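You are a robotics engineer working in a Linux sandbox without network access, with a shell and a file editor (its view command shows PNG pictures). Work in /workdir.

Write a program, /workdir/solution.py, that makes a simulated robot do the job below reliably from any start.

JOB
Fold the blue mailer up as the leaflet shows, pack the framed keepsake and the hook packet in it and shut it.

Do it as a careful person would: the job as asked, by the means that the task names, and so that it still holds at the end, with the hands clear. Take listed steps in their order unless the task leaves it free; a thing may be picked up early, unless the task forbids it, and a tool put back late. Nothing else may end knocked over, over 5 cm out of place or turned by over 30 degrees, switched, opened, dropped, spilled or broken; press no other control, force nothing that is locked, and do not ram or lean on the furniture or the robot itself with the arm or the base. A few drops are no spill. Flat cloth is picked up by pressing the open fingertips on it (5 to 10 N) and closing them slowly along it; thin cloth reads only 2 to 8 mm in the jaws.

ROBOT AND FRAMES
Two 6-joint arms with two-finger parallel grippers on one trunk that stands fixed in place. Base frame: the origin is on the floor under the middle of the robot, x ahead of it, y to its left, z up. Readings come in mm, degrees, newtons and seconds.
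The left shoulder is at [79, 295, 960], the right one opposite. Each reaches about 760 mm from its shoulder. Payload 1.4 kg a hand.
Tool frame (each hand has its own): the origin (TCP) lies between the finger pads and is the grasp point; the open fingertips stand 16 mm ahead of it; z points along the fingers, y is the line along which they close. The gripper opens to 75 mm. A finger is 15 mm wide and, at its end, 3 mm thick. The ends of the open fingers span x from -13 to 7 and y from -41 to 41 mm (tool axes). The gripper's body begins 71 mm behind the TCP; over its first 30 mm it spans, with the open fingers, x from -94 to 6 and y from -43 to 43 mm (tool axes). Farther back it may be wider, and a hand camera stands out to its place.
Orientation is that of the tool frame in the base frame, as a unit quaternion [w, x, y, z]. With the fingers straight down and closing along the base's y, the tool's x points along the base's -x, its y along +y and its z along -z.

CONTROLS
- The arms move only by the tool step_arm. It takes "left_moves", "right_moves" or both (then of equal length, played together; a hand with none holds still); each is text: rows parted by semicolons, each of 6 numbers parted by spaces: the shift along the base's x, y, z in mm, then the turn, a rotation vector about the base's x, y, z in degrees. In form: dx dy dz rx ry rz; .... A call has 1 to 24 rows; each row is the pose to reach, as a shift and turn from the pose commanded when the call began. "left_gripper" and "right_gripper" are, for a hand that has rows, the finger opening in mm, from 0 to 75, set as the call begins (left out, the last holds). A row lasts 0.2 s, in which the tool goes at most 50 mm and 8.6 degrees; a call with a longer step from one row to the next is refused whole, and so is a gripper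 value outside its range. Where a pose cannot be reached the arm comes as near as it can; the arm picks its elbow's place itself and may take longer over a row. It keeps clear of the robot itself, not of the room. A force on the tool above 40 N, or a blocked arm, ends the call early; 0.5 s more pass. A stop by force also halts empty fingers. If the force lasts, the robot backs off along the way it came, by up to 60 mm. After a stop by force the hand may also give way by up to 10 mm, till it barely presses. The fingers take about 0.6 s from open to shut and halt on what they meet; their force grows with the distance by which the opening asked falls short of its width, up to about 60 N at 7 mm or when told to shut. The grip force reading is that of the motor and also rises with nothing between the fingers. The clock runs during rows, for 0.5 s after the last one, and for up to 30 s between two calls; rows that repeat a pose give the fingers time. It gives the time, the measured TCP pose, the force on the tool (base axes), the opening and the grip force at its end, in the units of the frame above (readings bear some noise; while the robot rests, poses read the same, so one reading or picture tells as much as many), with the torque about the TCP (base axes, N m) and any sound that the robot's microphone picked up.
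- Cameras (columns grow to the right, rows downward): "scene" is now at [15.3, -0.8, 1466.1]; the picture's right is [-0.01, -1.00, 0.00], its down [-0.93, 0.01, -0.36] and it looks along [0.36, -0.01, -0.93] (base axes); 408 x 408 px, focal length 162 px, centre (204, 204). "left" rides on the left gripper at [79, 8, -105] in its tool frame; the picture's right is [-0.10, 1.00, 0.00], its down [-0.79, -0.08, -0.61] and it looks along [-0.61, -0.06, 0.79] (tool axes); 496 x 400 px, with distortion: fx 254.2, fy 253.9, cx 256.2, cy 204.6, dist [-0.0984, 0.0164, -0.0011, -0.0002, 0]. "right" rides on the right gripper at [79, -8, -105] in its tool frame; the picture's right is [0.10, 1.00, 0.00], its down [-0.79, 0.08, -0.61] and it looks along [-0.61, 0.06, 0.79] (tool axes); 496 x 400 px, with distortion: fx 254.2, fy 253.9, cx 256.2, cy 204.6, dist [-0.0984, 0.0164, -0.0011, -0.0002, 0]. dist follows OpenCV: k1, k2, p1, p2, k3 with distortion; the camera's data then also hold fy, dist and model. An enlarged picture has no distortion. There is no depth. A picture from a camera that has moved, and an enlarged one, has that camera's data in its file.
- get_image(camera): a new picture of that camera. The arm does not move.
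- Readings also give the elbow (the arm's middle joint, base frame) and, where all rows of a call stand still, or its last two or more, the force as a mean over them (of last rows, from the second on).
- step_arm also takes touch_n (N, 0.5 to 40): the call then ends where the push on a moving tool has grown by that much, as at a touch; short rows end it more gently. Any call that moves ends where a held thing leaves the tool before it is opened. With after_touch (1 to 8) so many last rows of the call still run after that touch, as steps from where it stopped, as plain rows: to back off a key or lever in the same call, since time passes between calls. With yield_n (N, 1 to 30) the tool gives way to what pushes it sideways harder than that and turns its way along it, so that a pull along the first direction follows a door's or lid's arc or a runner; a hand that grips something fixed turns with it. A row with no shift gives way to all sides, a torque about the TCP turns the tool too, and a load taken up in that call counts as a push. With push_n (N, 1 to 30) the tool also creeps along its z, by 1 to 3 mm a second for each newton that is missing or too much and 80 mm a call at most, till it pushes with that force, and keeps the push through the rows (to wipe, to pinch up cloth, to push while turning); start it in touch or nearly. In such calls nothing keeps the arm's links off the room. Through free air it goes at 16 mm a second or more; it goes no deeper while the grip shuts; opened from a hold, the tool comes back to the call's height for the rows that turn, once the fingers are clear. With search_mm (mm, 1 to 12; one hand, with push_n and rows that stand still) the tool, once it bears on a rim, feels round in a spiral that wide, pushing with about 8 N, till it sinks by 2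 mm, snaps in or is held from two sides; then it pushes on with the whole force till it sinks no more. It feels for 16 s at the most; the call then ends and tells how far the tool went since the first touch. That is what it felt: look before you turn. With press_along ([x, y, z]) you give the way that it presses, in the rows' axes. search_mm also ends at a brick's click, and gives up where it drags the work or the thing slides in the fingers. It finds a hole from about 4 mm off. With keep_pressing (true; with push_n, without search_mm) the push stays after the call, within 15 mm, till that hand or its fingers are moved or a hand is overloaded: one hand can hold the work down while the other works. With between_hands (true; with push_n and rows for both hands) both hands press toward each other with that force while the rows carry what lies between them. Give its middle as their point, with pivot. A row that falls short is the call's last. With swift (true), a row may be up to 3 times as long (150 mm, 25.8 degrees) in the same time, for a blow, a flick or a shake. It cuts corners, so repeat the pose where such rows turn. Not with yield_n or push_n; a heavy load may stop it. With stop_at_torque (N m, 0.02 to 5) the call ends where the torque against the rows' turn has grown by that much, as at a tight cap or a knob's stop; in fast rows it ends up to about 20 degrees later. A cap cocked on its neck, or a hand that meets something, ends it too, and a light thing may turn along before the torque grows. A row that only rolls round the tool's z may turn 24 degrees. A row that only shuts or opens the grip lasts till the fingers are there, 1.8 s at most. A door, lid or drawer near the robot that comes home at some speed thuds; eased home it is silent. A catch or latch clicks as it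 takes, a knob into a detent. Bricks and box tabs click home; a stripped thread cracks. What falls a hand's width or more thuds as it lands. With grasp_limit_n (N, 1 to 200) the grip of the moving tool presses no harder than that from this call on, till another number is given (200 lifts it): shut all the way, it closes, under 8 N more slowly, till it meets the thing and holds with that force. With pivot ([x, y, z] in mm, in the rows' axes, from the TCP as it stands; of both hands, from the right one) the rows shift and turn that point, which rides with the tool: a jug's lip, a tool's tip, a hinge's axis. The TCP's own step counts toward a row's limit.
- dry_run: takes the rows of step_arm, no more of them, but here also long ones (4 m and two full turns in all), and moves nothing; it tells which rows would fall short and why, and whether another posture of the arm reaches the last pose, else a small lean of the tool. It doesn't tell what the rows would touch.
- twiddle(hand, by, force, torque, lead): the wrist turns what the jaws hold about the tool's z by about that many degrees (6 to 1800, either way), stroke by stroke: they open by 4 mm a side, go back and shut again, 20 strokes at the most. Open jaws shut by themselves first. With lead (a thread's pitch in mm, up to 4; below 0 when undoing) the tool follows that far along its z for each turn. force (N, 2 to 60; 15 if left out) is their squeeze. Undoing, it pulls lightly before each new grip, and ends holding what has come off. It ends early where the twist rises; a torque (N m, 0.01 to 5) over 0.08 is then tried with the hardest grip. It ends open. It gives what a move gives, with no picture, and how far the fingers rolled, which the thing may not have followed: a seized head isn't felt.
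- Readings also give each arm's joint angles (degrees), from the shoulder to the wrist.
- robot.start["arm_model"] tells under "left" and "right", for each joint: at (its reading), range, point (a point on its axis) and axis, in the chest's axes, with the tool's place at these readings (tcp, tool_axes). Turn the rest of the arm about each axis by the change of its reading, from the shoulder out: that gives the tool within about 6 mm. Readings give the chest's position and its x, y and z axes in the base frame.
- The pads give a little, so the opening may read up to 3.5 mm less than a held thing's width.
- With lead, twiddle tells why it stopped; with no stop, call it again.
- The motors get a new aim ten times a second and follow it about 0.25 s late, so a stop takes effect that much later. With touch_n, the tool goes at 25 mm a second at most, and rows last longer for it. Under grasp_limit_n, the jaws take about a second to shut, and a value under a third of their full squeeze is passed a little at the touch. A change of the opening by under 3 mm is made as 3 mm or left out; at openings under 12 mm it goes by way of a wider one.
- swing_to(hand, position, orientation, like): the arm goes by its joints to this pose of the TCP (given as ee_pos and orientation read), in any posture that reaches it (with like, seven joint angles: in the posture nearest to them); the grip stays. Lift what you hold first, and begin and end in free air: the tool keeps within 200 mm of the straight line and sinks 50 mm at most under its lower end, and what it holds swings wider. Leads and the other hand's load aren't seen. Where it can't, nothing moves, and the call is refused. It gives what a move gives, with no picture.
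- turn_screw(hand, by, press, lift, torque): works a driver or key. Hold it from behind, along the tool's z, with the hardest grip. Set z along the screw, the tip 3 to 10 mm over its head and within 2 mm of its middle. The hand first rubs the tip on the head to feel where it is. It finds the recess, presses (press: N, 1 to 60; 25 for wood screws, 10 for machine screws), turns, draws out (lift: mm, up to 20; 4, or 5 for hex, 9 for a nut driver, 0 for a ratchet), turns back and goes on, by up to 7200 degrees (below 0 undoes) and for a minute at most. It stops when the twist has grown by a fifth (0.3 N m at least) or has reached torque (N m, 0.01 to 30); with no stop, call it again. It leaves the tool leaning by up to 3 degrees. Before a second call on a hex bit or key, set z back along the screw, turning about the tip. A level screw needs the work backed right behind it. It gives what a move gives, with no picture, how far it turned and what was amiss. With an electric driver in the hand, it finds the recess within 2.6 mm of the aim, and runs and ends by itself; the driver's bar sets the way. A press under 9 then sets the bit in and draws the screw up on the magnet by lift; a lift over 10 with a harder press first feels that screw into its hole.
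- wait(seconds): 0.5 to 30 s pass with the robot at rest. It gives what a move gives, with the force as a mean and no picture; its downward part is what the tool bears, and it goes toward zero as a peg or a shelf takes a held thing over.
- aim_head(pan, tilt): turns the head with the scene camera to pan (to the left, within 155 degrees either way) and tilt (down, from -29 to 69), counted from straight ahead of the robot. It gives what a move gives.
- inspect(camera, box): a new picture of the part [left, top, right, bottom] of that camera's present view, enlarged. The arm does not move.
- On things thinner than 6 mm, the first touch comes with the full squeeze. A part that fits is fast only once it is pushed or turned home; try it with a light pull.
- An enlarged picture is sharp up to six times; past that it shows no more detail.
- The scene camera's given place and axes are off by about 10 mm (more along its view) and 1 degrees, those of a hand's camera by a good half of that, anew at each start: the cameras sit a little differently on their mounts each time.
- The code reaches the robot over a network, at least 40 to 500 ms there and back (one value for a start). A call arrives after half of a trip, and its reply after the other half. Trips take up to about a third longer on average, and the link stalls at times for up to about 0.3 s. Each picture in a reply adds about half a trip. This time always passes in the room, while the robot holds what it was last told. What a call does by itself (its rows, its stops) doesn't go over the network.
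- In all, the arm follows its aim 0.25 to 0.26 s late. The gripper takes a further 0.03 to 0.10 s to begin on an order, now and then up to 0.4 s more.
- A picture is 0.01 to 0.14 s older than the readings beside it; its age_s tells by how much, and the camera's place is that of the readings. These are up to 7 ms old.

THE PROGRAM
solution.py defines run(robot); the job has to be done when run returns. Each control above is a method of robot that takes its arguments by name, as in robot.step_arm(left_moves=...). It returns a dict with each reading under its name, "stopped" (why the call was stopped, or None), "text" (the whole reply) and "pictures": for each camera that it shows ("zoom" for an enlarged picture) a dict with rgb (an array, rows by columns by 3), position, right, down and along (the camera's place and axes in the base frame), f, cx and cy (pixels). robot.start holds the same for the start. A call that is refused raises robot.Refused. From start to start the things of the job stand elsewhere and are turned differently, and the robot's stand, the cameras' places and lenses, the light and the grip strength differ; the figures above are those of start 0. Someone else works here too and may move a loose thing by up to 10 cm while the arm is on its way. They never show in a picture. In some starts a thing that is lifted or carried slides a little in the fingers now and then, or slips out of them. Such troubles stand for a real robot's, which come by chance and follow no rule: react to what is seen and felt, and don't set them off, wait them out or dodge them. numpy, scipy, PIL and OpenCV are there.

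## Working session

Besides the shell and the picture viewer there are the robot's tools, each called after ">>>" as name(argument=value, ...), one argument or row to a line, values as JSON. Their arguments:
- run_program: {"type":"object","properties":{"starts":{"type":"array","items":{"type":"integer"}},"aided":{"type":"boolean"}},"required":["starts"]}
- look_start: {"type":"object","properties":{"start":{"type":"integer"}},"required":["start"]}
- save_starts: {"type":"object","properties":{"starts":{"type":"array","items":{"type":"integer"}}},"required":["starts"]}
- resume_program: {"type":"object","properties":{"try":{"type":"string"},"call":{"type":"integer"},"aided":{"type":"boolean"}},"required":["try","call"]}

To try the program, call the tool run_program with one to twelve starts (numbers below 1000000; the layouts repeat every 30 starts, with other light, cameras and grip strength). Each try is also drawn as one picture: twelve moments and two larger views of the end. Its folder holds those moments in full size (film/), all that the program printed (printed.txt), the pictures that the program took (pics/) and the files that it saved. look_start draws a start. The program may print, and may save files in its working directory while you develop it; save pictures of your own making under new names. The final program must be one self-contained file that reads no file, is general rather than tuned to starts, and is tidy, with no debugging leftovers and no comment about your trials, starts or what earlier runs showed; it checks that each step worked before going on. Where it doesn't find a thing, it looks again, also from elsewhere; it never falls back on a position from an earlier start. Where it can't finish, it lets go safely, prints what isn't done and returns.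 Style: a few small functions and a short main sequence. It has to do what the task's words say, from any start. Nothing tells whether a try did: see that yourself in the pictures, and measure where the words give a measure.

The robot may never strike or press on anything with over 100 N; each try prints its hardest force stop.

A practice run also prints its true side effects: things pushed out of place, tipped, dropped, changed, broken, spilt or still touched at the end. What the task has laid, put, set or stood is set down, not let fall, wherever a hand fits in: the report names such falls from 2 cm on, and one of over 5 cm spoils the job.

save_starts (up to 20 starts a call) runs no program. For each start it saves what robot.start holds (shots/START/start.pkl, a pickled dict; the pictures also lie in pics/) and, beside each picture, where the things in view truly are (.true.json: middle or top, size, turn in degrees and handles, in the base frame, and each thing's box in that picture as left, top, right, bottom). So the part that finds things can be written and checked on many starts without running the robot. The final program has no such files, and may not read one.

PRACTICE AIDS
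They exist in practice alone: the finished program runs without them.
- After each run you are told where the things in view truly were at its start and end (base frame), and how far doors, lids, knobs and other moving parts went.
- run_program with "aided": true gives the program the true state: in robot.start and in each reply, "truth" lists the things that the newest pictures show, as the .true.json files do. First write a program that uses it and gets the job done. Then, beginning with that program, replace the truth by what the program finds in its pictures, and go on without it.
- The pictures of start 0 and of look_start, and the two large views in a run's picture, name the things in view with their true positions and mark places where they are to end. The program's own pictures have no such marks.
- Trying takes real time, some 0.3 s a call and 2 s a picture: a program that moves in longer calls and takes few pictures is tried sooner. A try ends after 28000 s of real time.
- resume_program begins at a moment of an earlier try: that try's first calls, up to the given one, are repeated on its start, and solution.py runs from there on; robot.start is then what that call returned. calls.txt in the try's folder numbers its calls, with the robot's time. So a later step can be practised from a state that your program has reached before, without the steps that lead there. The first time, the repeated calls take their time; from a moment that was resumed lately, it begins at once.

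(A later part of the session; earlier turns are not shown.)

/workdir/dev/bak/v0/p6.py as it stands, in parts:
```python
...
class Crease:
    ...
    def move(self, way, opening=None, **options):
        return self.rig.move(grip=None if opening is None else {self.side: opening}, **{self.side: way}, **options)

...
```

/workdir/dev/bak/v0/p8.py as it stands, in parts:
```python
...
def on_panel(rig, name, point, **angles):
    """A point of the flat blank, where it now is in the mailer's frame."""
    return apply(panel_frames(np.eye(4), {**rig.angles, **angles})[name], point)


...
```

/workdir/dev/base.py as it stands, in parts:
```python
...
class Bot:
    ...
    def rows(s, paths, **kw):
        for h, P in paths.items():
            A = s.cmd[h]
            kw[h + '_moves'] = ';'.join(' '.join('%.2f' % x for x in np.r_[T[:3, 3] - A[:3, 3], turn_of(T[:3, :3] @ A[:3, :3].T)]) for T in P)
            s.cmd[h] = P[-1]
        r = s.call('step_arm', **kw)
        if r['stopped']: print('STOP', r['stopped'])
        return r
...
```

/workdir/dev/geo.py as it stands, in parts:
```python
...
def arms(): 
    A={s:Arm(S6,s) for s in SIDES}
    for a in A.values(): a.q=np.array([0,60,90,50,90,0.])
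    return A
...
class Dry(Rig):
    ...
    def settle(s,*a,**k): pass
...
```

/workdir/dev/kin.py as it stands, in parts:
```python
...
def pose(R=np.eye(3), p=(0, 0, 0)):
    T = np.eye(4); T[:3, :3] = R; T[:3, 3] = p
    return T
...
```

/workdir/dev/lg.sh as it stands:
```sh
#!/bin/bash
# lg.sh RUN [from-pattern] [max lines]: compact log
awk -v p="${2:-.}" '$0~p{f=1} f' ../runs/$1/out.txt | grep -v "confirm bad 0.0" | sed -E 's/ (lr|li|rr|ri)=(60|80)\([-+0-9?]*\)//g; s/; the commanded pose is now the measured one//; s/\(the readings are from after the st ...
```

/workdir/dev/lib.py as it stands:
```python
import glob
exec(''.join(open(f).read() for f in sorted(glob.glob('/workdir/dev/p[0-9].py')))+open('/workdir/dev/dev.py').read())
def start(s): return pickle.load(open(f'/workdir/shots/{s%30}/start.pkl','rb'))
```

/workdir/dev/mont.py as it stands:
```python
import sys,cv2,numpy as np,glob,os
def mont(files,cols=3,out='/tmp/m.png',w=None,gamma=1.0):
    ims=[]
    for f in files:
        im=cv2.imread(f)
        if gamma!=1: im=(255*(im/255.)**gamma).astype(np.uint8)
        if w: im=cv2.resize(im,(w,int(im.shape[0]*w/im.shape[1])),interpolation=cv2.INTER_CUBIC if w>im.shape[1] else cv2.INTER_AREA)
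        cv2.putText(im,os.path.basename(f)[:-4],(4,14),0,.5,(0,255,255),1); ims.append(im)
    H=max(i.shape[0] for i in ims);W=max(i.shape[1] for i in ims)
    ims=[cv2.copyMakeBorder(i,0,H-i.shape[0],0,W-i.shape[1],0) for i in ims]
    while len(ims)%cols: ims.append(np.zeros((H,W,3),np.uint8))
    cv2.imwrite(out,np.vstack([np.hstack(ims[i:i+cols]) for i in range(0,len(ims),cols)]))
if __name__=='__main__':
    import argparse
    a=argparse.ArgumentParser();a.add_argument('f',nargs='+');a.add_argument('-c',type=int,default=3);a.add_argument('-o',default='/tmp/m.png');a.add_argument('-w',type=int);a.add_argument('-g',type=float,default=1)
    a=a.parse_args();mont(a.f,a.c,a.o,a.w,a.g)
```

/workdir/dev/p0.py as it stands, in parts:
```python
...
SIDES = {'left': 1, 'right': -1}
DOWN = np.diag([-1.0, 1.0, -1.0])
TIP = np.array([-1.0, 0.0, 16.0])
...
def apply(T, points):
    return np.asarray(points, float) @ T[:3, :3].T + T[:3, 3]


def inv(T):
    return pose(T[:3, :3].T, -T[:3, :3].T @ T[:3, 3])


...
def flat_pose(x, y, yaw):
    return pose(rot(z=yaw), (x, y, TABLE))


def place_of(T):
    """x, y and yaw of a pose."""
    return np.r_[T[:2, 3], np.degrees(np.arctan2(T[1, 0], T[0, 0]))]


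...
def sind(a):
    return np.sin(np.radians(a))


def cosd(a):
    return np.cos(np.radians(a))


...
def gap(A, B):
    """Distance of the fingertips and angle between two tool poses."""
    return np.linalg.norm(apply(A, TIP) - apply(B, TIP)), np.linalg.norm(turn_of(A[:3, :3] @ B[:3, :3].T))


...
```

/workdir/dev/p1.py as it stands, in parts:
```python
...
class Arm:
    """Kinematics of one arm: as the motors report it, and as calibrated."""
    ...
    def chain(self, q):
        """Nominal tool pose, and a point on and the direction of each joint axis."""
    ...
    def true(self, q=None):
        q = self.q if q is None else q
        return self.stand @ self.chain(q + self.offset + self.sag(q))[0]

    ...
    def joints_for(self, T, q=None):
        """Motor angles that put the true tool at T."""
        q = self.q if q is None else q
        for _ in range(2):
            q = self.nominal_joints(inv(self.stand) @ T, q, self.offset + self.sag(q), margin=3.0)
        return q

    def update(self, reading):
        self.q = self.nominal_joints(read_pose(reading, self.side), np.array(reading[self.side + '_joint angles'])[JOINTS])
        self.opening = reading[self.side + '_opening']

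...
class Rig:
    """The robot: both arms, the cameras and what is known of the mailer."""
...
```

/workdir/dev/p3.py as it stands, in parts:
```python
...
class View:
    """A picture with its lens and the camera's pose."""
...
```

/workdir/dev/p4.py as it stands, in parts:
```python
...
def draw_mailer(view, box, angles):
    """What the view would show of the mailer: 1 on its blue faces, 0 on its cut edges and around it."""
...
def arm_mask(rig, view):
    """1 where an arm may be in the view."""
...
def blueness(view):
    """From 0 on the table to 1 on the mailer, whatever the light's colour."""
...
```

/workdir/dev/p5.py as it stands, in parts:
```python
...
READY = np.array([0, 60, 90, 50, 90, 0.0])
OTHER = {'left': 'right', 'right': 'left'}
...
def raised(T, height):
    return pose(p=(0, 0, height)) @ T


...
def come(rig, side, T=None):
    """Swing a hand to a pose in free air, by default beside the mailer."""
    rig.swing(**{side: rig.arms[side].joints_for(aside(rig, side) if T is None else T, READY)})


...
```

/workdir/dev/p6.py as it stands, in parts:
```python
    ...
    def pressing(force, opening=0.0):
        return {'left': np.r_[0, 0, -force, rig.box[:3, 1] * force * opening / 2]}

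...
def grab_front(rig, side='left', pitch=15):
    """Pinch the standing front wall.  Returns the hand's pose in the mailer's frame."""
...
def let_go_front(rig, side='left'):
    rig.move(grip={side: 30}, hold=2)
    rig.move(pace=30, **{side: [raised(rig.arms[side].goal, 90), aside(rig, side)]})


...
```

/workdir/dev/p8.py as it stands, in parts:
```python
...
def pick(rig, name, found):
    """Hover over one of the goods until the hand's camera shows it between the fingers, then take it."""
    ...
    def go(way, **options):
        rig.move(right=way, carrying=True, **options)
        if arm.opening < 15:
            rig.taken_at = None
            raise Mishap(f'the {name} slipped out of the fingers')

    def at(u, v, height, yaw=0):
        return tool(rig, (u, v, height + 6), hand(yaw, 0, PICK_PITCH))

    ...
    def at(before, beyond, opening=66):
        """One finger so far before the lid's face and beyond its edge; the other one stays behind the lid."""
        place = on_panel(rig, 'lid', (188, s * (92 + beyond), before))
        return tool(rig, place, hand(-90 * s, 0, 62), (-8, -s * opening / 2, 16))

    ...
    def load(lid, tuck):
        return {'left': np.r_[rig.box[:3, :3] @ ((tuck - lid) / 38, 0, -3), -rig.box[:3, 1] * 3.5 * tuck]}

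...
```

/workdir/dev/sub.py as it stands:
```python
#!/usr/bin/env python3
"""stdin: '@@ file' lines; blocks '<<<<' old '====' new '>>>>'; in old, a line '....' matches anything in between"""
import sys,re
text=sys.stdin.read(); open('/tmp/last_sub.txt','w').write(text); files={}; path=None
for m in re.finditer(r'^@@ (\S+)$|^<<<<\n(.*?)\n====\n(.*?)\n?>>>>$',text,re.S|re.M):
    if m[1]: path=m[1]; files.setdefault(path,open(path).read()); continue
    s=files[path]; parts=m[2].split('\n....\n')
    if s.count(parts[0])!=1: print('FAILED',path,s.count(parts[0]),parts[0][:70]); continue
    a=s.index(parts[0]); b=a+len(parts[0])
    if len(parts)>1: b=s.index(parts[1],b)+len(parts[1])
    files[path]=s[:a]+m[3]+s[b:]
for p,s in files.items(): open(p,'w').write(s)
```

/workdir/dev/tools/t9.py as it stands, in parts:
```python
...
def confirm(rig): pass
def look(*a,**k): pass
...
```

```bash
cd /workdir/dev && cat > tools/w1.py <<'EOF'
exec(open('/workdir/dev/lib.py').read())
import re
for run in sorted(glob.glob('/workdir/runs/'+sys.argv[1])):
    states,_=pickle.load(open(run+'/states.pkl','rb')); side=None
    for l in open(run+'/out.txt'):
        m=re.match(r'== folding the (\w+) wing',l)
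        if m: side=m[1]
        elif l.startswith('=='): side=None
        m=re.match(r'#(\d+) held',l)
        if m and side:
            n=int(m[1]); s=''
            for k in range(n-int(sys.argv[2]),n-int(sys.argv[3])):
                t=pickle.loads(states[k])[3]; s+=' %d/%.0f'%(t[side+' wing'],t['lid'])
            print(run[-3:],side[0],s,'B%.1f'%t['back'],'rim%.0f'%t[side+' rim'], '->%d'%pickle.loads(states[n])[3][side+' wing'])
EOF
python3 tools/w1.py '051*' 11 3
```

```text
122 r  8/0 12/0 19/0 42/0 66/4 82/3 103/-1 124/-2 B91.3 rim81 ->149
122 l  9/-0 16/-0 25/-0 44/-0 73/4 96/1 115/-1 133/-2 B91.2 rim80 ->155
123 r  9/0 15/0 25/0 46/0 71/5 93/1 111/-1 130/-2 B91.3 rim80 ->154
123 l  8/0 15/0 23/0 43/0 70/0 92/1 113/-2 132/-2 B91.1 rim80 ->154
124 r  7/-0 12/-0 22/-0 44/-0 67/4 72/4 81/4 75/4 B91.3 rim80 ->41
124 r  41/1 41/1 41/1 41/1 41/1 41/1 41/1 36/-0 B90.7 rim80 ->23
124 r  31/-0 41/-0 41/-0 41/-0 41/0 41/0 41/0 36/-0 B90.4 rim80 ->21
124 r  39/-0 39/-0 39/-0 39/-0 36/-1 31/-1 31/0 21/0 B90.3 rim80 ->21
127 r  8/0 13/0 21/0 45/0 67/4 83/3 105/-1 125/-2 B91.3 rim80 ->146
127 l  8/0 12/0 19/0 47/0 69/0 93/1 116/-2 136/-3 B90.3 rim80 ->156
133 r  8/0 13/0 21/0 46/0 71/5 89/2 108/-1 122/-2 B91.3 rim80 ->150
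133 l  9/0 14/0 23/0 48/0 72/0 92/1 113/-2 132/-2 B90.6 rim80 ->153
134 r  8/0 12/0 21/0 43/0 68/4 87/2 108/-1 128/-2 B91.3 rim81 ->151
134 l  8/-0 13/-0 22/-0 45/-0 69/-0 88/2 109/-1 129/-2 B91.0 rim80 ->152
139 r  9/0 13/0 27/0 44/0 68/4 88/2 110/-1 130/-3 B91.3 rim80 ->153
139 l  8/-0 13/-0 19/-0 41/-0 60/-0 72/5 74/5 53/6 B90.9 rim81 ->38
139 l  37/1 42/1 37/1 37/1 37/1 37/1 37/1 35/1 B90.6 rim81 ->23
139 l  37/-0 37/0 37/0 37/0 35/-0 32/0 30/1 23/-1 B90.4 rim81 ->23
139 l  30/1 42/1 37/1 37/1 37/1 37/1 37/1 36/0 B90.4 rim81 ->22
140 r  8/0 14/0 24/0 47/0 72/4 92/1 107/-1 124/-2 B91.3 rim80 ->151
140 l  9/0 16/0 25/0 49/0 75/4 92/1 110/-1 130/-3 B90.5 rim80 ->152
142 r  8/0 12/0 24/0 47/0 75/4 95/1 113/-2 132/-3 B91.3 rim80 ->158
142 l  9/0 14/0 20/0 43/0 67/0 89/2 105/-1 119/-1 B91.3 rim82 ->148
145 r  8/4 13/6 26/5 44/5 67/5 86/2 108/-1 128/-2 B91.2 rim81 ->152
145 l  8/0 11/0 18/0 32/0 54/0 60/0 32/7 30/6 B91.3 rim80 ->28
145 l  28/1 28/1 28/1 28/1 28/1 31/2 28/0 23/-0 B90.7 rim80 ->23
145 l  29/0 38/0 49/0 28/0 28/1 28/1 28/1 28/1 B89.8 rim80 ->32
145 l  29/0 38/0 49/0 60/0 76/0 91/1 111/-1 129/-2 B90.5 rim80 ->154
147 r  8/0 14/0 25/0 48/0 72/4 93/1 112/-1 129/-3 B91.3 rim80 ->155
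147 l  8/-0 11/-0 18/-0 41/-0 64/-0 75/6 53/7 37/6 B91.3 rim81 ->37
147 l  36/1 42/1 37/1 37/1 37/1 37/1 37/1 33/-0 B90.7 rim81 ->23
147 l  37/-0 37/1 37/1 37/1 35/0 32/2 28/0 24/-1 B90.2 rim81 ->24
147 l  28/-1 41/-1 37/-1 37/-1 37/1 37/1 37/1 34/0 B89.6 rim81 ->23
```

```bash
cd /workdir/dev && cat > tools/w2.py <<'EOF'
exec(open('/workdir/dev/lib.py').read())
import re
first=True
for run in sorted(glob.glob('/workdir/runs/'+sys.argv[1])):
    states,_=pickle.load(open(run+'/states.pkl','rb')); side=None
    for l in open(run+'/out.txt'):
        m=re.match(r'== folding the (\w+) wing',l)
        if m: side=m[1]
        elif l.startswith('=='): side=None
        m=re.match(r'#(\d+) held',l)
        if m and side:
            n=int(m[1]); s=SIDES[side]; rows=[]
            for k in range(n-int(sys.argv[2]),n-3):
                st,ad,_,t,things=pickle.loads(states[k]); arm=Arm.__new__(Arm); arm.__dict__.update(ad[side]); Bi=inv(st['box'])
                w=things[side+' lid wing']
                if first: print(w); first=False
                a=t[side+' wing']; c=apply(Bi,w['centre']); tip=apply(Bi@arm.true(),(-8,-s*arm.opening/2,16))
                rad=np.array([-sind(a),s*cosd(a)]); nor=np.array([cosd(a),s*sind(a)])
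                rows.append((a,rad,nor,(tip-c)[:2],c[:2]-25.7*rad-(61.5,92*s),tip[2]-c[2]))
            good=[r for i,r in enumerate(rows) if i and r[0]>rows[i-1][0]+3 and (i<4 or r[0]>rows[i-1][0]+13)]
            if len(good)<3: continue
            e=np.linalg.lstsq(np.array([r[2] for r in good]),np.array([1.4+3*max(cosd(r[0]),0)-r[3]@r[2] for r in good]),rcond=None)[0]
            print(run[-3:],side[0],'cal',np.round(e).astype(int),' '.join('%d:r%d' % (r[0],(r[3]+e)@r[1]+25.7) for r in rows),'hinge u',[int(r[4][0]) for r in rows[1::2]],'dz %d'%rows[3][5])
EOF
python3 tools/w2.py '051*' 11
```

```text
{'name': 'blue mailer right lid wing', 'centre': [437.0, -50.0, 863.0], 'handles': [[433.0, -71.0, 876.0]], 'moves': 'turns', 'axis': [0.1, 0.0, -1.0], 'pivot': [441.0, -27.0, 861.0], 'now': 8.5, 'shut_open': [90.0, 0.0]}
122 r cal [-10   2] 8:r39 12:r39 19:r39 42:r38 66:r34 82:r28 103:r34 124:r39 hinge u [-32, -34, -24, -7] dz 2
122 l cal [-13   6] 9:r39 16:r38 25:r36 44:r36 73:r37 96:r42 115:r42 133:r47 hinge u [-31, -33, -16, -9] dz 2
123 r cal [-3  4] 9:r42 15:r42 25:r41 46:r40 71:r37 93:r39 111:r40 130:r43 hinge u [-20, -21, -8, 0] dz 2
123 l cal [-7 10] 8:r40 15:r39 23:r37 43:r37 70:r33 92:r34 113:r40 132:r43 hinge u [-28, -29, -14, -6] dz 1
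124 r cal [11 -1] 7:r43 12:r42 22:r42 44:r40 67:r35 72:r18 81:r15 75:r7 hinge u [-10, -10, -5, 5] dz 1
127 r cal [-6 -6] 8:r41 13:r41 21:r41 45:r39 67:r35 83:r33 105:r37 125:r39 hinge u [-25, -27, -14, -2] dz 0
127 l cal [-5  0] 8:r40 12:r39 19:r37 47:r36 69:r31 93:r32 116:r36 136:r40 hinge u [-29, -28, -16, -7] dz 1
133 r cal [-1 -7] 8:r39 13:r39 21:r39 46:r38 71:r38 89:r40 108:r42 122:r43 hinge u [-20, -21, -5, 6] dz 2
133 l cal [ 2 -2] 9:r42 14:r41 23:r40 48:r39 72:r37 92:r38 113:r39 132:r43 hinge u [-19, -19, -6, 2] dz 0
134 r cal [-4 -3] 8:r39 12:r39 21:r38 43:r38 68:r34 87:r35 108:r37 128:r40 hinge u [-25, -25, -11, -2] dz 1
134 l cal [-3  3] 8:r42 13:r40 22:r40 45:r38 69:r35 88:r33 109:r37 129:r40 hinge u [-23, -23, -10, 0] dz 0
139 r cal [ 7 -9] 9:r40 13:r41 27:r41 44:r40 68:r34 88:r34 110:r41 130:r44 hinge u [-13, -14, -2, 10] dz 1
139 l cal [ 7 -2] 8:r41 13:r41 19:r40 41:r38 60:r32 72:r23 74:r14 53:r5 hinge u [-14, -17, -9, 0] dz 1
140 r cal [  3 -14] 8:r39 14:r39 24:r38 47:r38 72:r40 92:r42 107:r42 124:r46 hinge u [-17, -17, -2, 9] dz 1
140 l cal [ 7 -9] 9:r41 16:r39 25:r38 49:r36 75:r37 92:r36 110:r38 130:r43 hinge u [-14, -15, -2, 8] dz -1
142 r cal [  3 -14] 8:r38 12:r38 24:r38 47:r36 75:r35 95:r41 113:r43 132:r47 hinge u [-16, -16, -2, 7] dz 3
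142 l cal [ 6 -9] 9:r39 14:r38 20:r36 43:r35 67:r32 89:r37 105:r39 119:r44 hinge u [-16, -19, -2, 11] dz 1
145 r cal [ 14 -12] 8:r42 13:r42 26:r42 44:r40 67:r34 86:r33 108:r39 128:r43 hinge u [-4, -5, 6, 17] dz -1
145 l cal [19 -4] 8:r43 11:r43 18:r40 32:r39 54:r31 60:r21 32:r7 30:r2 hinge u [-3, -7, -2, 3] dz 3
145 l cal [17 -6] 29:r42 38:r46 49:r52 60:r53 76:r49 91:r42 111:r44 129:r45 hinge u [12, 10, 14, 21] dz 2
147 r cal [  5 -12] 8:r40 14:r40 25:r39 48:r38 72:r34 93:r37 112:r40 129:r44 hinge u [-15, -15, -2, 7] dz 1
147 l cal [ 8 -4] 8:r43 11:r41 18:r40 41:r37 64:r30 75:r18 53:r6 37:r1 hinge u [-15, -16, -11, -4] dz 2
```

```bash
cd /workdir/dev && cat > tools/w3.py <<'EOF'
exec(open('/workdir/dev/lib.py').read())
import re
for run in sorted(glob.glob('/workdir/runs/'+sys.argv[1])):
    states,_=pickle.load(open(run+'/states.pkl','rb')); side=None; done=set()
    for l in open(run+'/out.txt'):
        m=re.match(r'== folding the (\w+) wing',l)
        if m: side=m[1]
        elif l.startswith('=='): side=None
        m=re.match(r'#(\d+) held',l)
        if m and side and side not in done:
            n=int(m[1]); s=SIDES[side]; out=''; done.add(side)
            for i,k in enumerate(range(n-12,n-5)):
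                st,ad,_,t,things=pickle.loads(states[k]); A={}
                for h in SIDES: A[h]=Arm.__new__(Arm); A[h].__dict__.update(ad[h])
                Bi=inv(st['box']); H=Bi@A[OTHER[side]].true(); m_=things['blue mailer']; TB=Bi@flat_pose(*m_['centre'][:2],m_['yaw']+90)
                if i==0: H0=H; TB0=TB; continue
                if i<4: continue
                p=np.array((61.5,92*s,120)); d=apply(H@inv(H0),p)-p; b=apply(TB@inv(TB0),p)-p; e=apply(Bi@A[side].true(),TIP)-apply(Bi@A[side].goal,TIP)
                out+=' | %d h(%d %d) b(%d %d) e(%d %d)'%(t[side+' wing'],*np.round([d[0],s*d[1],b[0],s*b[1],e[0],s*e[1]]))
            print(run[-3:],side[0],out)
EOF
python3 tools/w3.py '051*'
```

```text
122 r  | 42 h(-9 1) b(-13 1) e(4 3) | 66 h(-8 0) b(-11 -1) e(1 0) | 82 h(-5 -3) b(-6 -6) e(2 0)
122 l  | 44 h(-2 1) b(-2 3) e(9 2) | 73 h(-2 1) b(-2 3) e(2 2) | 96 h(-1 1) b(-2 2) e(-1 -2)
123 r  | 46 h(-2 1) b(-4 3) e(6 2) | 71 h(-2 1) b(-4 3) e(0 0) | 93 h(-1 0) b(-1 1) e(-1 -2)
123 l  | 43 h(-4 2) b(-6 4) e(5 3) | 70 h(-4 2) b(-6 4) e(2 1) | 92 h(-3 1) b(-4 1) e(3 0)
124 r  | 44 h(-5 2) b(-6 3) e(3 3) | 67 h(-5 2) b(-6 2) e(0 1) | 72 h(-5 2) b(-6 2) e(9 5)
127 r  | 45 h(-5 3) b(-7 4) e(3 4) | 67 h(-4 1) b(-6 1) e(2 2) | 83 h(-1 -2) b(-2 -4) e(2 1)
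127 l  | 47 h(-7 3) b(-9 5) e(4 2) | 69 h(-7 3) b(-10 4) e(3 1) | 93 h(-6 2) b(-9 1) e(1 0)
133 r  | 46 h(-4 2) b(-6 4) e(5 2) | 71 h(-3 1) b(-5 1) e(-1 0) | 89 h(0 -2) b(-2 -2) e(-2 -1)
133 l  | 48 h(-6 3) b(-7 3) e(5 2) | 72 h(-5 3) b(-7 2) e(1 1) | 92 h(-3 1) b(-5 0) e(0 -1)
134 r  | 43 h(-5 2) b(-7 4) e(4 4) | 68 h(-4 1) b(-6 1) e(1 1) | 87 h(-1 -2) b(-1 -4) e(0 -1)
134 l  | 45 h(-5 3) b(-6 2) e(5 2) | 69 h(-5 3) b(-5 2) e(1 1) | 88 h(-2 0) b(-1 -1) e(3 1)
139 r  | 44 h(-3 2) b(-6 3) e(4 4) | 68 h(-3 2) b(-4 2) e(0 1) | 88 h(-1 0) b(-1 -1) e(1 0)
139 l  | 41 h(-6 3) b(-8 3) e(4 3) | 60 h(-6 2) b(-8 3) e(3 3) | 72 h(-4 0) b(-5 -2) e(7 4)
140 r  | 47 h(-5 3) b(-7 4) e(5 2) | 72 h(-2 0) b(-4 0) e(-1 -1) | 92 h(-1 -2) b(-2 -2) e(-3 -4)
140 l  | 49 h(-6 3) b(-9 3) e(4 1) | 75 h(-5 2) b(-9 2) e(0 -1) | 92 h(-4 0) b(-6 0) e(0 -1)
142 r  | 47 h(-2 1) b(-4 3) e(6 1) | 75 h(-2 1) b(-4 2) e(1 -1) | 95 h(0 -1) b(-2 0) e(-3 -3)
142 l  | 43 h(-8 4) b(-9 4) e(6 2) | 67 h(-7 3) b(-8 2) e(3 2) | 89 h(-4 0) b(-4 -2) e(0 0)
145 r  | 44 h(-4 2) b(-4 2) e(5 4) | 67 h(-4 2) b(-4 2) e(1 1) | 86 h(-2 -1) b(-3 -2) e(4 0)
145 l  | 32 h(-7 0) b(-15 1) e(8 4) | 54 h(-7 -1) b(-13 -1) e(5 3) | 60 h(-8 -2) b(-13 -3) e(7 5)
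147 r  | 48 h(-3 2) b(-5 3) e(4 2) | 72 h(-3 2) b(-5 3) e(1 1) | 93 h(-1 0) b(-2 0) e(-1 -1)
147 l  | 41 h(-7 3) b(-10 4) e(6 2) | 64 h(-7 3) b(-10 3) e(4 1) | 75 h(-6 1) b(-8 0) e(8 4)
```

```bash
cd /workdir/dev && ./lg.sh 051_start136 "packing" 40 210 | sed -E 's/ F\[[^]]*\]//g'; grep -h -B3 -A2 STOP ../runs/051_start{133,142,145}/out.txt | cut -c1-170
```

```text
== packing the goods 409
#411 head keepsake [606.9 -118.8 110.7] z746 0.99 0.77 true [601.0, -134.0, 754.0] 109
#413 head packet [639.7 -220.6 12.] z746 1.00 0.98 true [629.0, -235.0, 754.0] 10
#421 hand keepsake [611.4 -144.4 109.7] z746 0.81 0.97 true [601.0, -134.0, 754.0] 109
#427 hand keepsake [573.8 -125.7 104.7] z746 0.53 0.51 true [601.0, -134.0, 754.0] 109
#433 hand keepsake [605.6 -139.4 109.2] z746 0.79 0.90 true [599.0, -134.0, 754.0] 110
Trying again: the framed keepsake is no longer where it was
#437 look bad 0.000 at [401 94 1] moved [-0.1 -0. -0.] err [2. 0.8 0.] | L=-1(-1?)
== packing the goods 437
#439 head keepsake [605.5 -118.8 112.3] z746 0.99 0.78 true [599.0, -134.0, 754.0] 110
#441 head packet [639.7 -220.6 12.] z746 1.00 0.98 true [629.0, -235.0, 754.0] 10
#449 hand keepsake [610.9 -146.5 107.5] z746 0.82 0.98 true [600.0, -134.0, 754.0] 110
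#455 hand keepsake [607.4 -139.5 110.3] z746 0.86 0.94 true [600.0, -134.0, 754.0] 110
#457 gripped | d(-2 -1 0) | r [200. -233.2 22.8] e[1.4 -1.5 10.8] o59
#461 confirm bad 0.144 moved [-64.3 -17.4 -33.5] err [0.1 -8.2 9.5]
#463 look bad 0.002 at [334 87 -42] moved [-67.3 -5.7 -43.7] err [-10.1 -1.7 -0.7] | 
 NOTE 465 the right forearm leant on something, up to 5 N
 STOP 466 stopped in row 7 (right hand): the arm was blocked (forearm on something outside)
 STOP 470 stopped in row 18 (right hand): the arm was blocked (forearm on something outside)
#472 down | d(-77 144 -43) B=91 L=3 | r [-11.7 57.7 83.6] e[0. -0.4 0.2] o59
 NOTE 474 the right forearm leant on something, up to 10 N
#478 look bad 0.011 at [363 260 -84] moved [-94.1 146.8 -41.8] err [-10.4 -12.4 0.5] | L=2(+2)
position [363.8 259.5 -84.4] -> [397. 92. 0.] edge 297
 NOTE 481 the left forearm leant on something, up to 12 N
Trying again: the mailer is no longer where it was
#490 look bad 0.048 at [355 250 -85] moved [8.5 -9.3 -1.1] err [-8.8 -10.6 1.3] | 
position [355.1 250. -85.6] -> [397. 92. 0.] edge 297
 NOTE 493 the left forearm leant on something, up to 8 N
 NOTE 497 the left forearm leant on something, up to 5 N
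 NOTE 498 the left forearm leant on something, up to 8 N
#498 pinch 14.3 | d(10 13 1) F=91 B=88 L=-9 lw=-5 | l [-60.6 45.6 55.1] e[1.6 6.4 14.1] o14
Trying again: the left hand did not get hold of the card
 NOTE 499 the left forearm leant on something, up to 7 N
#504 look bad 0.064 at [359 245 -87] moved [4.8 3.2 -1.8] err [-7.1 -11.6 0.4] | 
position [358.5 245.8 -87.6] -> [397. 92. 0.] edge 297
 NOTE 512 the left forearm leant on something, up to 8 N
#512 pinch 0.0 | d(1 11 -3) F=87 lw=-2 | l [-64.8 49.1 58.5] e[-2.7 9.9 17.5] o0
Trying again: the left hand did not get hold of the card
 NOTE 513 the left forearm leant on something, up to 5 N
#518 look bad 0.067 at [357 255 -92] moved [-9.3 -1. -4.8] err [-8.6 -11.7 -0.6] | 
#75 look bad 0.000 at [394  92   2] moved [ 5.9 -0.5  2. ] err [-1.5 -0.1 -0.1] | 
== raising the front wall 75
#82 confirm bad 0.024 moved [ 0.2 -0.5  0. ] err [-1.3 -0.7 -0.1]
   STOP 85 stopped in row 7 (left hand): the force on the tool passed its limit at 40 N (the readings are from after the stop); the commanded pose is now the measured one
#87 squeezed |  | l [-92.1  43.1   3.9] e[ 0.2 -0.4  0.7] F[-1  0  2] o61
   STOP 90 stopped in row 6 (left hand): the force on the tool passed its limit at 40 N (the readings are from after the stop); the commanded pose is now the measured one
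#92 prised |  | l [-81.3  42.5  30.2] e[-0.2 -0.2  0.5] F[0 0 2] o63
#97 look bad 0.000 at [398  89   2] moved [ 4.  -2.6 -0.5] err [-0.4  0.4  0.4] | F=0(-1?)
--
#266 confirm bad 0.033 moved [ 0.  -0.  -0.1] err [ 6.   2.2 -0.3]
#271 nudged | d(-6 -2 0) B=87 | r [ 70.2 -86.4  41. ] e[ 0.2 -0.5 -0.5] F[ 9  1 -4] o0 p[-1  0  0]
#276 nudged | d(-6 -2 0) F=91 B=84 | r [-64.1 -86.6  39.3] e[-4.1 -0.6 -2.7] F[-6 -5  3] o0 p[1 0 0]
   STOP 290 stopped in row 3 (right hand): the held thing left the tool; the commanded pose is now the measured one
   STOP 301 stopped in row 6 (right hand): the force on the tool passed its limit at 49 N (the readings are from after the stop); the commanded pose is now the measured o
   NOTE 310 heard: click, click
#313 clicks 2 | d(-6 -2 0) F=88 B=88 rfe=90 ro=90 rr=80? ri=99
--
#324 pinch 2.7 | d(-7 -3 0)  | l [-62.6  38.9  41.7] e[-0.4 -0.3  0.7] F[-4  1  0] o3
#329 look bad 0.000 at [396 117   1] moved [0.2 0.8 1. ] err [7.5 2.5 0. ] | 
== locking the left wall 329
   STOP 348 stopped in row 3 (left hand): the held thing left the tool; the commanded pose is now the measured one
   NOTE 355 heard: click, click
#358 clicks 4 | d(-8 -3 0) F=89 B=89 lbe=90? lo=90 lr=82? li=98
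--
#508 held | d(-4 -1 -2) tilt 1 z 3 B=85 L=-12 T=103 | l [ 86.5   0.6 181.1] e[ 2.  -1.5  6.3] F[-5  1  6] o2 p[ 3  0 -3] | r [-11.5 -98.6  66.6] e[0.5 1.4 2.6] F[-4 -3 12
#517 look bad 0.012 at [405 114   3] moved [1.8 2.8 0.4] err [9.4 2.6 0.2] | L=3(+3) T=59(-2)
== shutting the lid 517
   STOP 539 stopped in row 3 (left hand): the held thing left the tool; the commanded pose is now the measured one
#553 pressed | d(-8 -2 0) B=91? L=92 T=88 | l [-55.5   2.5  58.9] e[ 4.4  3.3 -0.6] F[-1  0 18] o75 p[  1   0 -13]
#562 look bad 0.001 at [405 116   3] moved [0.8 2.3 0.1] err [8.2 3.  0.3] | L=90(-1) T=90(+2)
--
== raising the front wall 75
#85 squeezed | d(1 3 0)  | l [-96.   43.1  -1. ] e[-8.4  3.6 -4.9] F[-3  0 24] o61 p[  0   0 -25]
#88 prised | d(1 3 0) F=51 | l [-76.5  42.   20.7] e[-6.   2.4 -4.9] F[-16   0  32] o57 p[  0   0 -25]
   STOP 89 stopped in row 2 (left hand): the force on the tool passed its limit at 69 N (the readings are from after the stop); the commanded pose is now the measured one
#95 look bad 0.000 at [397 203   1] moved [ 4.  -2.  -0.8] err [-1.4 -2.7  0.4] | F=24(+0)
== raising the front wall 95
--
#251 confirm bad 0.022 moved [-0.3 -0.5  0.1] err [-0.2 -3.3  0.4]
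#256 nudged | d(0 3 0) B=90 | r [ 72.6 -88.2  38.8] e[ 2.6 -2.3 -2.7] F[ 9  1 -4] o0 p[-1  0  0]
#261 nudged | d(0 3 0) F=90 B=84 | r [-61.1 -86.7  41.9] e[-1.1 -0.7 -0.1] F[-4 -3  3] o0 p[1 0 0]
   STOP 275 stopped in row 5 (right hand): the held thing left the tool; the commanded pose is now the measured one
   NOTE 293 heard: click, click
#296 clicks 2 | d(0 3 0) F=88 B=88 rfe=90 rbe=90? ro=90 rr=81? ri=98
--
#496 confirm bad 0.113 moved [-0.4 -0.  -0.3] err [ 2.5 -2.7  0.2]
#498 pinch 2.6 | d(-3 2 1)  | r [-63.3 -40.1  42.9] e[-1.1 -0.6  0.9] F[-3 -3  2] o3
#499 look bad 0.006 at [396  83   0] moved [0.4 0.2 0.5] err [ 3.3 -2.1 -0.1] | 
   STOP 515 stopped in row 6 (left hand): the held thing left the tool; the commanded pose is now the measured one
#519 held | d(-4 2 -1) L=-1 lw=24 | l [ 52.8  63.9 121.9] e[1.4 3.6 1. ] F[-7  0  1] o17 | r [-64.1 -40.4  43.2] e[-1.2 -1.1  1.2] F[0 0 1] o3
#526 look bad 0.006 at [395  82   0] moved [-1.5 -0.9 -0.6] err [ 2.7 -3.3  0.3] | L=1(+0?) T=-1(+0?) lw=24(+1)
--
#608 held | d(2 5 -2) tilt 2 z 5 B=85 L=-12 T=103 | l [ 84.5  -1.3 179.3] e[-0.  -3.4  4.5] F[-5 -1  6] o2 p[ 3  0 -3] | r [ -14.6 -103.    59.8] e[-2.6 -3.  -4.2] F[-1 -
#617 look bad 0.008 at [395  89   2] moved [0.8 4.2 0.5] err [ 3.2 -2.   0.3] | L=4(+2?) T=60(-1)
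== shutting the lid 617
   STOP 637 stopped in row 2 (left hand): the held thing left the tool; the commanded pose is now the measured one
#651 pressed | d(-3 3 0) B=91? L=92 T=88 | l [-63.9   5.4  58.3] e[-4.   6.1 -1.2] F[-3  0 16] o75 p[  1   0 -13]
#660 look bad 0.000 at [394  90   2] moved [-0.4  0.8  0.2] err [ 1.7 -3.2  0.5] | L=90(-2) T=90(+2)
```

```bash
cd /workdir/dev && python3 - <<'EOF'
exec(open('/workdir/dev/lib.py').read())
run='/workdir/runs/051_start136'
states,_=pickle.load(open(run+'/states.pkl','rb'))
for k in list(range(441,446))+list(range(455,463)):
    st,ad,_,t,things=pickle.loads(states[k]); a=Arm.__new__(Arm); a.__dict__.update(ad['right']); Bi=inv(st['box'])
    T=a.true(); P=a.chain(a.q)[1]
    print(k,np.round(a.q).astype(int),'tip',np.round(apply(Bi@T,TIP)).astype(int),'cam',np.round(apply(Bi@T,(87,0,-115))).astype(int),'wrist',np.round(apply(Bi,P[3])).astype(int),'elbow',np.round(apply(Bi,P[2])).astype(int),things['blue mailer']['centre'],things['blue mailer']['yaw'])
EOF
grep calibration ../runs/051_start136/out.txt; python3 mont.py ../runs/051_start136/{g449,g455,v461}.png -c 3 -w 450
```

```text
441 [-40  10 104  60  91 -18] tip [-126 -594  175] cam [-220 -548  293] wrist [-113 -594  431] elbow [-299 -431  480] [399.0, 84.0, 741.0] -90.0
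442 [-40  10 105  60  90 -20] tip [-123 -594  175] cam [-221 -552  292] wrist [-113 -594  431] elbow [-299 -431  480] [399.0, 84.0, 741.0] -90.0
443 [ 22  69  22  78 116  85] tip [ 191 -204  120] cam [114 -88 195] wrist [ 129 -201  369] elbow [-101 -290  313] [399.0, 84.0, 741.0] -90.0
444 [ 22  78  23  72 116  88] tip [ 197 -211   39] cam [129 -90 114] wrist [ 146 -200  290] elbow [ -90 -289  277] [399.0, 84.0, 741.0] -90.0
445 [ 22  79  20  73 116  88] tip [ 201 -209   44] cam [133 -89 119] wrist [ 147 -200  295] elbow [ -89 -289  272] [399.0, 84.0, 741.0] -90.0
455 [ 19  81  16  78 116  90] tip [ 197 -240   42] cam [ 142 -114  119] wrist [ 156 -224  294] elbow [ -83 -301  263] [399.0, 84.0, 741.0] -90.0
456 [ 20  80  21  72 116  88] tip [ 203 -229   24] cam [ 141 -105  100] wrist [ 154 -215  275] elbow [ -84 -296  264] [399.0, 84.0, 741.0] -90.0
457 [ 20  82  19  74 116  88] tip [ 200 -233   23] cam [ 140 -109   99] wrist [ 156 -218  275] elbow [ -83 -298  259] [399.0, 84.0, 741.0] -90.0
458 [ 21  82  18  74 116  88] tip [ 197 -222   23] cam [134 -99 100] wrist [ 153 -209  276] elbow [ -84 -293  259] [399.0, 84.0, 741.0] -90.0
459 [ 20  81  16  77 116  88] tip [ 197 -232   43] cam [ 136 -107  119] wrist [ 153 -216  295] elbow [ -84 -297  264] [399.0, 84.0, 741.0] -90.0
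460 [ 34  27 118  16 104  32] tip [ -14 -185   43] cam [-152 -184  120] wrist [ -74 -207  292] elbow [-234 -311  456] [336.0, 75.0, 741.0] -133.0
461 [ 34  27 118  16 104  32] tip [ -14 -185   43] cam [-152 -184  120] wrist [ -74 -207  292] elbow [-234 -311  456] [336.0, 75.0, 741.0] -133.0
462 [ 34  27 118  16 104  32] tip [ -14 -185   43] cam [-152 -184  120] wrist [ -74 -207  292] elbow [-234 -311  456] [336.0, 75.0, 741.0] -133.0
calibration share 0.90 [-1.8 -1.6  1.3 -0.2 -0.1 -0.1] [ 1.7 -0.1  0.1 -2.7  0.1  1. ]
calibration share 0.89 [-1.5 -1.6  0.3  1.  -0.1  0.2] [ 1.5 -0.7  0.1 -2.6  0.1  0.6]
```

View /tmp/m.png

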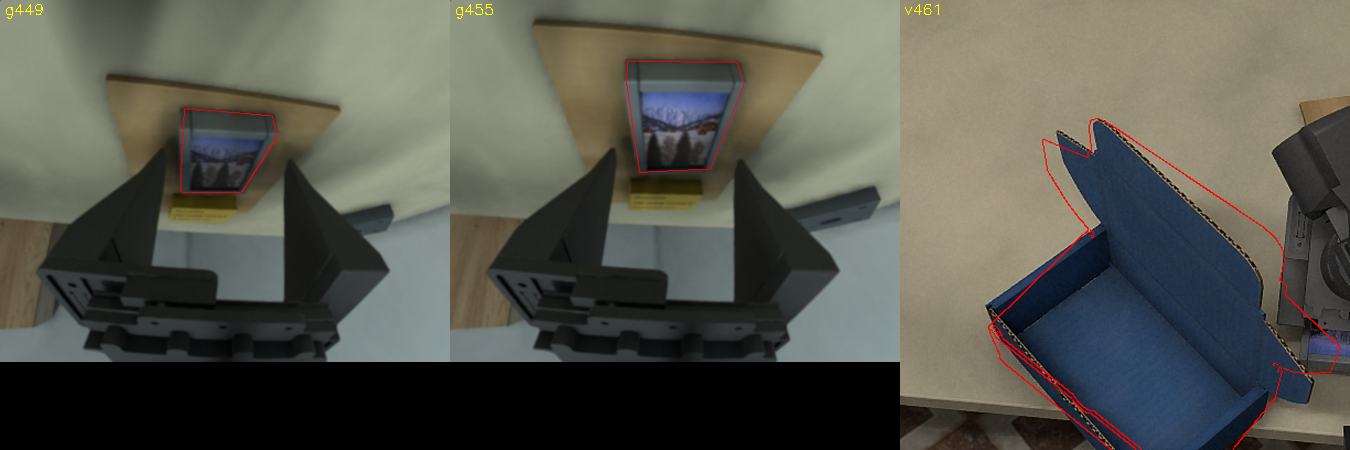

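```bash
cd /workdir/dev && ./sub.py <<'EOF'
@@ p6.py
<<<<
    rig.move(left=at(tilt, 74), grip={'left': 74}, push=pressing(8, 74), grasp_limit_n=200, hold=1)
====
    for opening in np.linspace(max(arm.opening, 0), 74, 4):
        rig.move(left=at(tilt, opening), grip={'left': opening}, push=pressing(6, opening), grasp_limit_n=200, rows=2)
>>>>
@@ p8.py
<<<<
def grasp_pose(rig, found):
....
    poses = [found @ pose(R
====
def clearance(rig, T):
    """How far a hand's camera, body and fingers stay from the mailer's walls and upright lid."""
    points = apply(inv(rig.box) @ T, [(87, 0, -115)] + [(x, y, z) for x, z in ((-60, -70), (0, -70), (0, 0)) for y in (-35, 35)])
    blocks = (((0, 0, 0), (63, 105, 64)), ((62, 0, 0), (4, 144, 238)))
    return min(np.linalg.norm(np.maximum(np.abs(points - middle) - half, 0), axis=1).min() for middle, half in blocks) - 25


def grasp_pose(rig, found):
    """The right hand's pose for taking a thing across its width, from the end that suits the arm and clears the mailer."""
    def cost(T):
        arm = rig.arms['right']
        q = arm.joints_for(T, READY)
        near_limits = -min(np.minimum(q - arm.low, arm.high - q)[3:].min(), 40)
        in_the_way = clearance(rig, T) < 20 or apply(T, (87, 0, -115))[0] < 185
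        return 10 * sum(gap(arm.true(q), T)) + near_limits + 150 * in_the_way

    poses = [found @ pose(R
>>>>
<<<<
    arm = rig.arms['right']
    pick(rig, name, found)
....
    go([at(-12, -175, 84)
====
    def round_by(v):
        corners = np.array([start, (start[0], min(start[1], v), *start[2:]), (-12, v, 38, 0), (-12, -190, 38, 0)])
        return [at(*(a + t * (b - a))) for a, b in zip(corners, corners[1:]) if (a != b).any() for t in np.linspace(0.125, 1, 8)]

    arm = rig.arms['right']
    pick(rig, name, found)
    go(raised(arm.goal, 4))
    start = np.r_[apply(inv(rig.box) @ arm.goal, TIP)[:2], 38, place_of(inv(rig.box) @ arm.goal @ pose(DOWN))[2]]
    go(at(*start))
    go(min(map(round_by, range(-190, -360, -20)), key=lambda way: sum(max(0, 22 - clearance(rig, T)) for T in way)))
    try:
        confirm(rig)
    except Mishap:
        look(rig, {}, hands_away=False)
        if (np.abs(place_of(rig.box) - (410, 100, 0)) > (75, 160, 14)).any():
            raise
    go([at(-12, -175, 84)
>>>>
<<<<
    s, rest = SIDES[side], rig.angles[f'{side} wing']
....
    for opening, beyond in
====
    s, rest, holder = SIDES[side], rig.angles[f'{side} wing'], rig.arms[OTHER[side]]
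    rig.move(grip={side: 66}, grasp_limit_n=200)
    grab_front(rig, holder.side, 25)
    look(rig, {}, hands_away=False)
    come(rig, side, raised(at(-24, 130), 30))
    rig.move(**{side: at(-24, 36)})
    rig.settle(side, within=2)
    crease = apply(rig.box, on_panel(rig, 'lid', (188, s * 92, 0)))
    in_hand = apply(inv(holder.true()), crease)
    for angle, give in ((8, 14), (13, 19), (23, 21), (46, 17), (60, 13), (74, 9), (86, 4), (98, 1), (114, 0), (130, 0)):
        load, dragged = np.clip((angle - rest) / 13, 0, 1), np.clip(apply(holder.true(), in_hand) - crease, -12, 12) * (1.25, 1, 0)
        force = rig.box[:3, :3] @ (-cosd(angle), -s * sind(angle), 0) * load * (0.6 + angle / 50)
        T = pose(p=dragged) @ at(41 * sind(angle) + give * load, 36 * cosd(angle) - 4 * sind(angle))
        rig.move(pace=10, rows=2, ease=False, push={side: force}, **{side: T})
    for opening, beyond in
>>>>
<<<<
    let_go_front(rig, OTHER[side])
====
    let_go_front(rig, holder.side)
>>>>
EOF
sed -n '/^def grasp_pose/,/^def pick/p;/^def put_in/,/^def free_slot/p;/^def fold_wing/,/^def hold_rim/p' p8.py | head -120; grep -h -A4 "hand packet" ../runs/051_start{127,145}/out.txt | grep -E "packet" | cut -c1-130
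```

```text
def grasp_pose(rig, found):
    """The right hand's pose for taking a thing across its width, from the end that suits the arm and clears the mailer."""
    def cost(T):
        arm = rig.arms['right']
        q = arm.joints_for(T, READY)
        near_limits = -min(np.minimum(q - arm.low, arm.high - q)[3:].min(), 40)
        in_the_way = clearance(rig, T) < 20 or apply(T, (87, 0, -115))[0] < 185
        return 10 * sum(gap(arm.true(q), T)) + near_limits + 150 * in_the_way

    poses = [found @ pose(R, (-7 * cosd(yaw), 0, 6) - R @ TIP) for yaw in (0, 180) for R in [hand(yaw, 0, PICK_PITCH)]]
    return min(poses, key=lambda T: cost(T) + cost(raised(T, 50)))


def pick(rig, name, found):
def put_in(rig, name, found, slot):
    """Carry one of the goods low over the table, lift it over the side wall and set it down at a slot (u, v, height)."""
    def go(way, **options):
        rig.move(right=way, carrying=True, **options)
        if arm.opening < 15:
            rig.taken_at = None
            raise Mishap(f'the {name} slipped out of the fingers')

    def at(u, v, height, yaw=0):
        return tool(rig, (u, v, height + 6), hand(yaw, 0, PICK_PITCH))

    def round_by(v):
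        corners = np.array([start, (start[0], min(start[1], v), *start[2:]), (-12, v, 38, 0), (-12, -190, 38, 0)])
        return [at(*(a + t * (b - a))) for a, b in zip(corners, corners[1:]) if (a != b).any() for t in np.linspace(0.125, 1, 8)]

    arm = rig.arms['right']
    pick(rig, name, found)
    go(raised(arm.goal, 4))
    start = np.r_[apply(inv(rig.box) @ arm.goal, TIP)[:2], 38, place_of(inv(rig.box) @ arm.goal @ pose(DOWN))[2]]
    go(at(*start))
    go(min(map(round_by, range(-190, -360, -20)), key=lambda way: sum(max(0, 22 - clearance(rig, T)) for T in way)))
    try:
        confirm(rig)
    except Mishap:
        look(rig, {}, hands_away=False)
        if (np.abs(place_of(rig.box) - (410, 100, 0)) > (75, 160, 14)).any():
            raise
    go([at(-12, -175, 84), at(-8, slot[1], 84), at(*slot[:2], 62), at(*slot[:2], slot[2] + 16)])
    rig.settle('right', within=2)
    go(at(*slot[:2], slot[2] - 2), pace=6, hold=1); show(rig, 'down', 'right')
    rig.move(grip={'right': min(arm.opening + 11, 75)}, grasp_limit_n=200, hold=2)
    rig.taken_at = None
    rig.move(right=[at(*slot[:2], slot[2] + 30), at(-12, slot[1], 95), aside(rig, 'right')])


def free_slot(rig, name, others):
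def fold_wing(rig, side):
    """Sweep a wing round with one finger, the lid giving way a little, and squeeze it toward the lid."""
    def at(before, beyond, opening=66):
        """One finger so far before the lid's face and beyond its edge; the other one stays behind the lid."""
        place = on_panel(rig, 'lid', (188, s * (92 + beyond), before))
        return tool(rig, place, hand(-90 * s, 0, 62), (-8, -s * opening / 2, 16))

    s, rest, holder = SIDES[side], rig.angles[f'{side} wing'], rig.arms[OTHER[side]]
    rig.move(grip={side: 66}, grasp_limit_n=200)
    grab_front(rig, holder.side, 25)
    look(rig, {}, hands_away=False)
    come(rig, side, raised(at(-24, 130), 30))
    rig.move(**{side: at(-24, 36)})
    rig.settle(side, within=2)
    crease = apply(rig.box, on_panel(rig, 'lid', (188, s * 92, 0)))
    in_hand = apply(inv(holder.true()), crease)
    for angle, give in ((8, 14), (13, 19), (23, 21), (46, 17), (60, 13), (74, 9), (86, 4), (98, 1), (114, 0), (130, 0)):
        load, dragged = np.clip((angle - rest) / 13, 0, 1), np.clip(apply(holder.true(), in_hand) - crease, -12, 12) * (1.25, 1, 0)
        force = rig.box[:3, :3] @ (-cosd(angle), -s * sind(angle), 0) * load * (0.6 + angle / 50)
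        T = pose(p=dragged) @ at(41 * sind(angle) + give * load, 36 * cosd(angle) - 4 * sind(angle))
        rig.move(pace=10, rows=2, ease=False, push={side: force}, **{side: T})
    for opening, beyond in ((38, -30), (26, -33), (17 if rest < 80 else 14, -35)):
        rig.move(grip={side: opening}, pace=10, rows=3, **{side: at(opening - CARD / 2, beyond, opening)})
    rig.call('wait', seconds=10); show(rig, 'held', side, OTHER[side])
    rig.move(grip={side: 70}, hold=2, **{side: at(62, -10, 70)})
    rig.move(**{side: [at(62, 60, 70), raised(at(40, 130), 30)]})
    let_go_front(rig, holder.side)


def hold_rim(rig):
#357 hand packet [ 472.8 -291.3  108.3] z746 score 0.56 0.59 true [477.0, -293.0, 754.0] 30 tilt 0
Trying again: the hook packet is no longer where it was
#370 hand packet [ 482.6 -292.2   30.6] z746 score 0.93 0.90 true [477.0, -293.0, 754.0] 30 tilt 0
#382 hand packet NOT FOUND true [474.0, -191.0, 754.0] 76 tilt 0
Trying again: the hook packet is no longer where it was
#395 hand packet [ 468.  -185.5   77.7] z746 score 0.91 0.95 true [474.0, -191.0, 754.0] 76 tilt 0
```

```bash
cd /workdir/dev && grep -h "confirm bad 0.[1-9]" ../runs/051_start*/out.txt | cut -c1-60 | head -30; python3 - <<'EOF'
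exec(open('/workdir/dev/lib.py').read())
ims=[]
for f in ('051_start145/v496','048_start120/v530'):
    vd,box0,ang0,box,ang,free,true,t,ad=pickle.load(open('/workdir/runs/'+f+'.pkl','rb'))
    v=View.__new__(View); v.__dict__.update(vd); rig=Rig.__new__(Rig); rig.arms={}
    for s,d in ad.items(): a=Arm.__new__(Arm); a.__dict__.update(d); rig.arms[s]=a
    h=arm_mask(rig,v); b=blueness(v); d=draw_mailer(v,box,ang)
    ims+=[v.rgb[:,:,::-1],np.dstack([b*255,d*255,h*160]).astype(np.uint8)]
cv2.imwrite('/tmp/m.png',cv2.resize(np.hstack(ims),None,fx=.8,fy=.8))
EOF
```

```text
#451 confirm bad 0.102 moved [ 0.1  0.  -0.1] err [ 0.5  0.4
#493 confirm bad 0.100 moved [-0.3  0.2 -0.2] err [ 0.3 -0.5
#278 confirm bad 0.124 moved [-0.1 -0.3  0. ] err [ 3.5  2.4
#438 confirm bad 0.101 moved [-0.1 -0.  -0. ] err [ 4.4  2.4
#463 confirm bad 0.112 moved [-0.1 -0.  -0.1] err [ 2.5 -0.5
#397 confirm bad 0.100 moved [ 0.1  0.1 -0.1] err [ 2.4 -0.8
#438 confirm bad 0.135 moved [-0.3 -0.  -0.2] err [ 3.1 -0.9
#438 confirm bad 0.121 moved [-0.1  0.  -0. ] err [ 0.4  1.1
#509 confirm bad 0.122 moved [-0.3  0.1 -0.2] err [ 1.8 -0.7
#461 confirm bad 0.144 moved [-64.3 -17.4 -33.5] err [ 0.1 -
#556 confirm bad 0.383 moved [-11.3  -3.9  -2.9] err [ 19.7 
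#445 confirm bad 0.113 moved [-0.2  0.1 -0.2] err [4.7 1.8 0
#475 confirm bad 0.103 moved [-0.5  0.   0.2] err [4.9 1.  0
#488 confirm bad 0.115 moved [-0.5  0.1 -0.3] err [ 4.3  1.5
#519 confirm bad 0.112 moved [-0.2  0.1 -0.2] err [ 4.7  1.5
#554 confirm bad 0.109 moved [-0.3  0.2 -0.3] err [ 4.2  1.4
#479 confirm bad 0.117 moved [-0.3 -0.  -0.2] err [ 3.  -0.2
#463 confirm bad 0.146 moved [-0.4  0.2 -0.2] err [ 9.2  2.7
#453 confirm bad 0.120 moved [-0.1  0.  -0.2] err [ 2.2 -2.1
#496 confirm bad 0.113 moved [-0.4 -0.  -0.3] err [ 2.5 -2.7
#531 confirm bad 0.120 moved [-0.1 -0.2 -0.1] err [ 2.6 -3.5
#563 confirm bad 0.117 moved [-0.1 -0.2 -0.1] err [ 2.4 -3. 
#481 confirm bad 0.122 moved [-0.1 -0.  -0.1] err [3.2 1.3 0
#513 confirm bad 0.109 moved [-0.5  0.   0.3] err [3.  0.7 0
#525 confirm bad 0.125 moved [-0.6  0.  -0.4] err [ 3.1  0.4
#556 confirm bad 0.131 moved [-0.2 -0.1 -0.2] err [ 2.7  0.5
#593 confirm bad 0.135 moved [-0.3 -0.  -0.2] err [ 2.4  0.9
```

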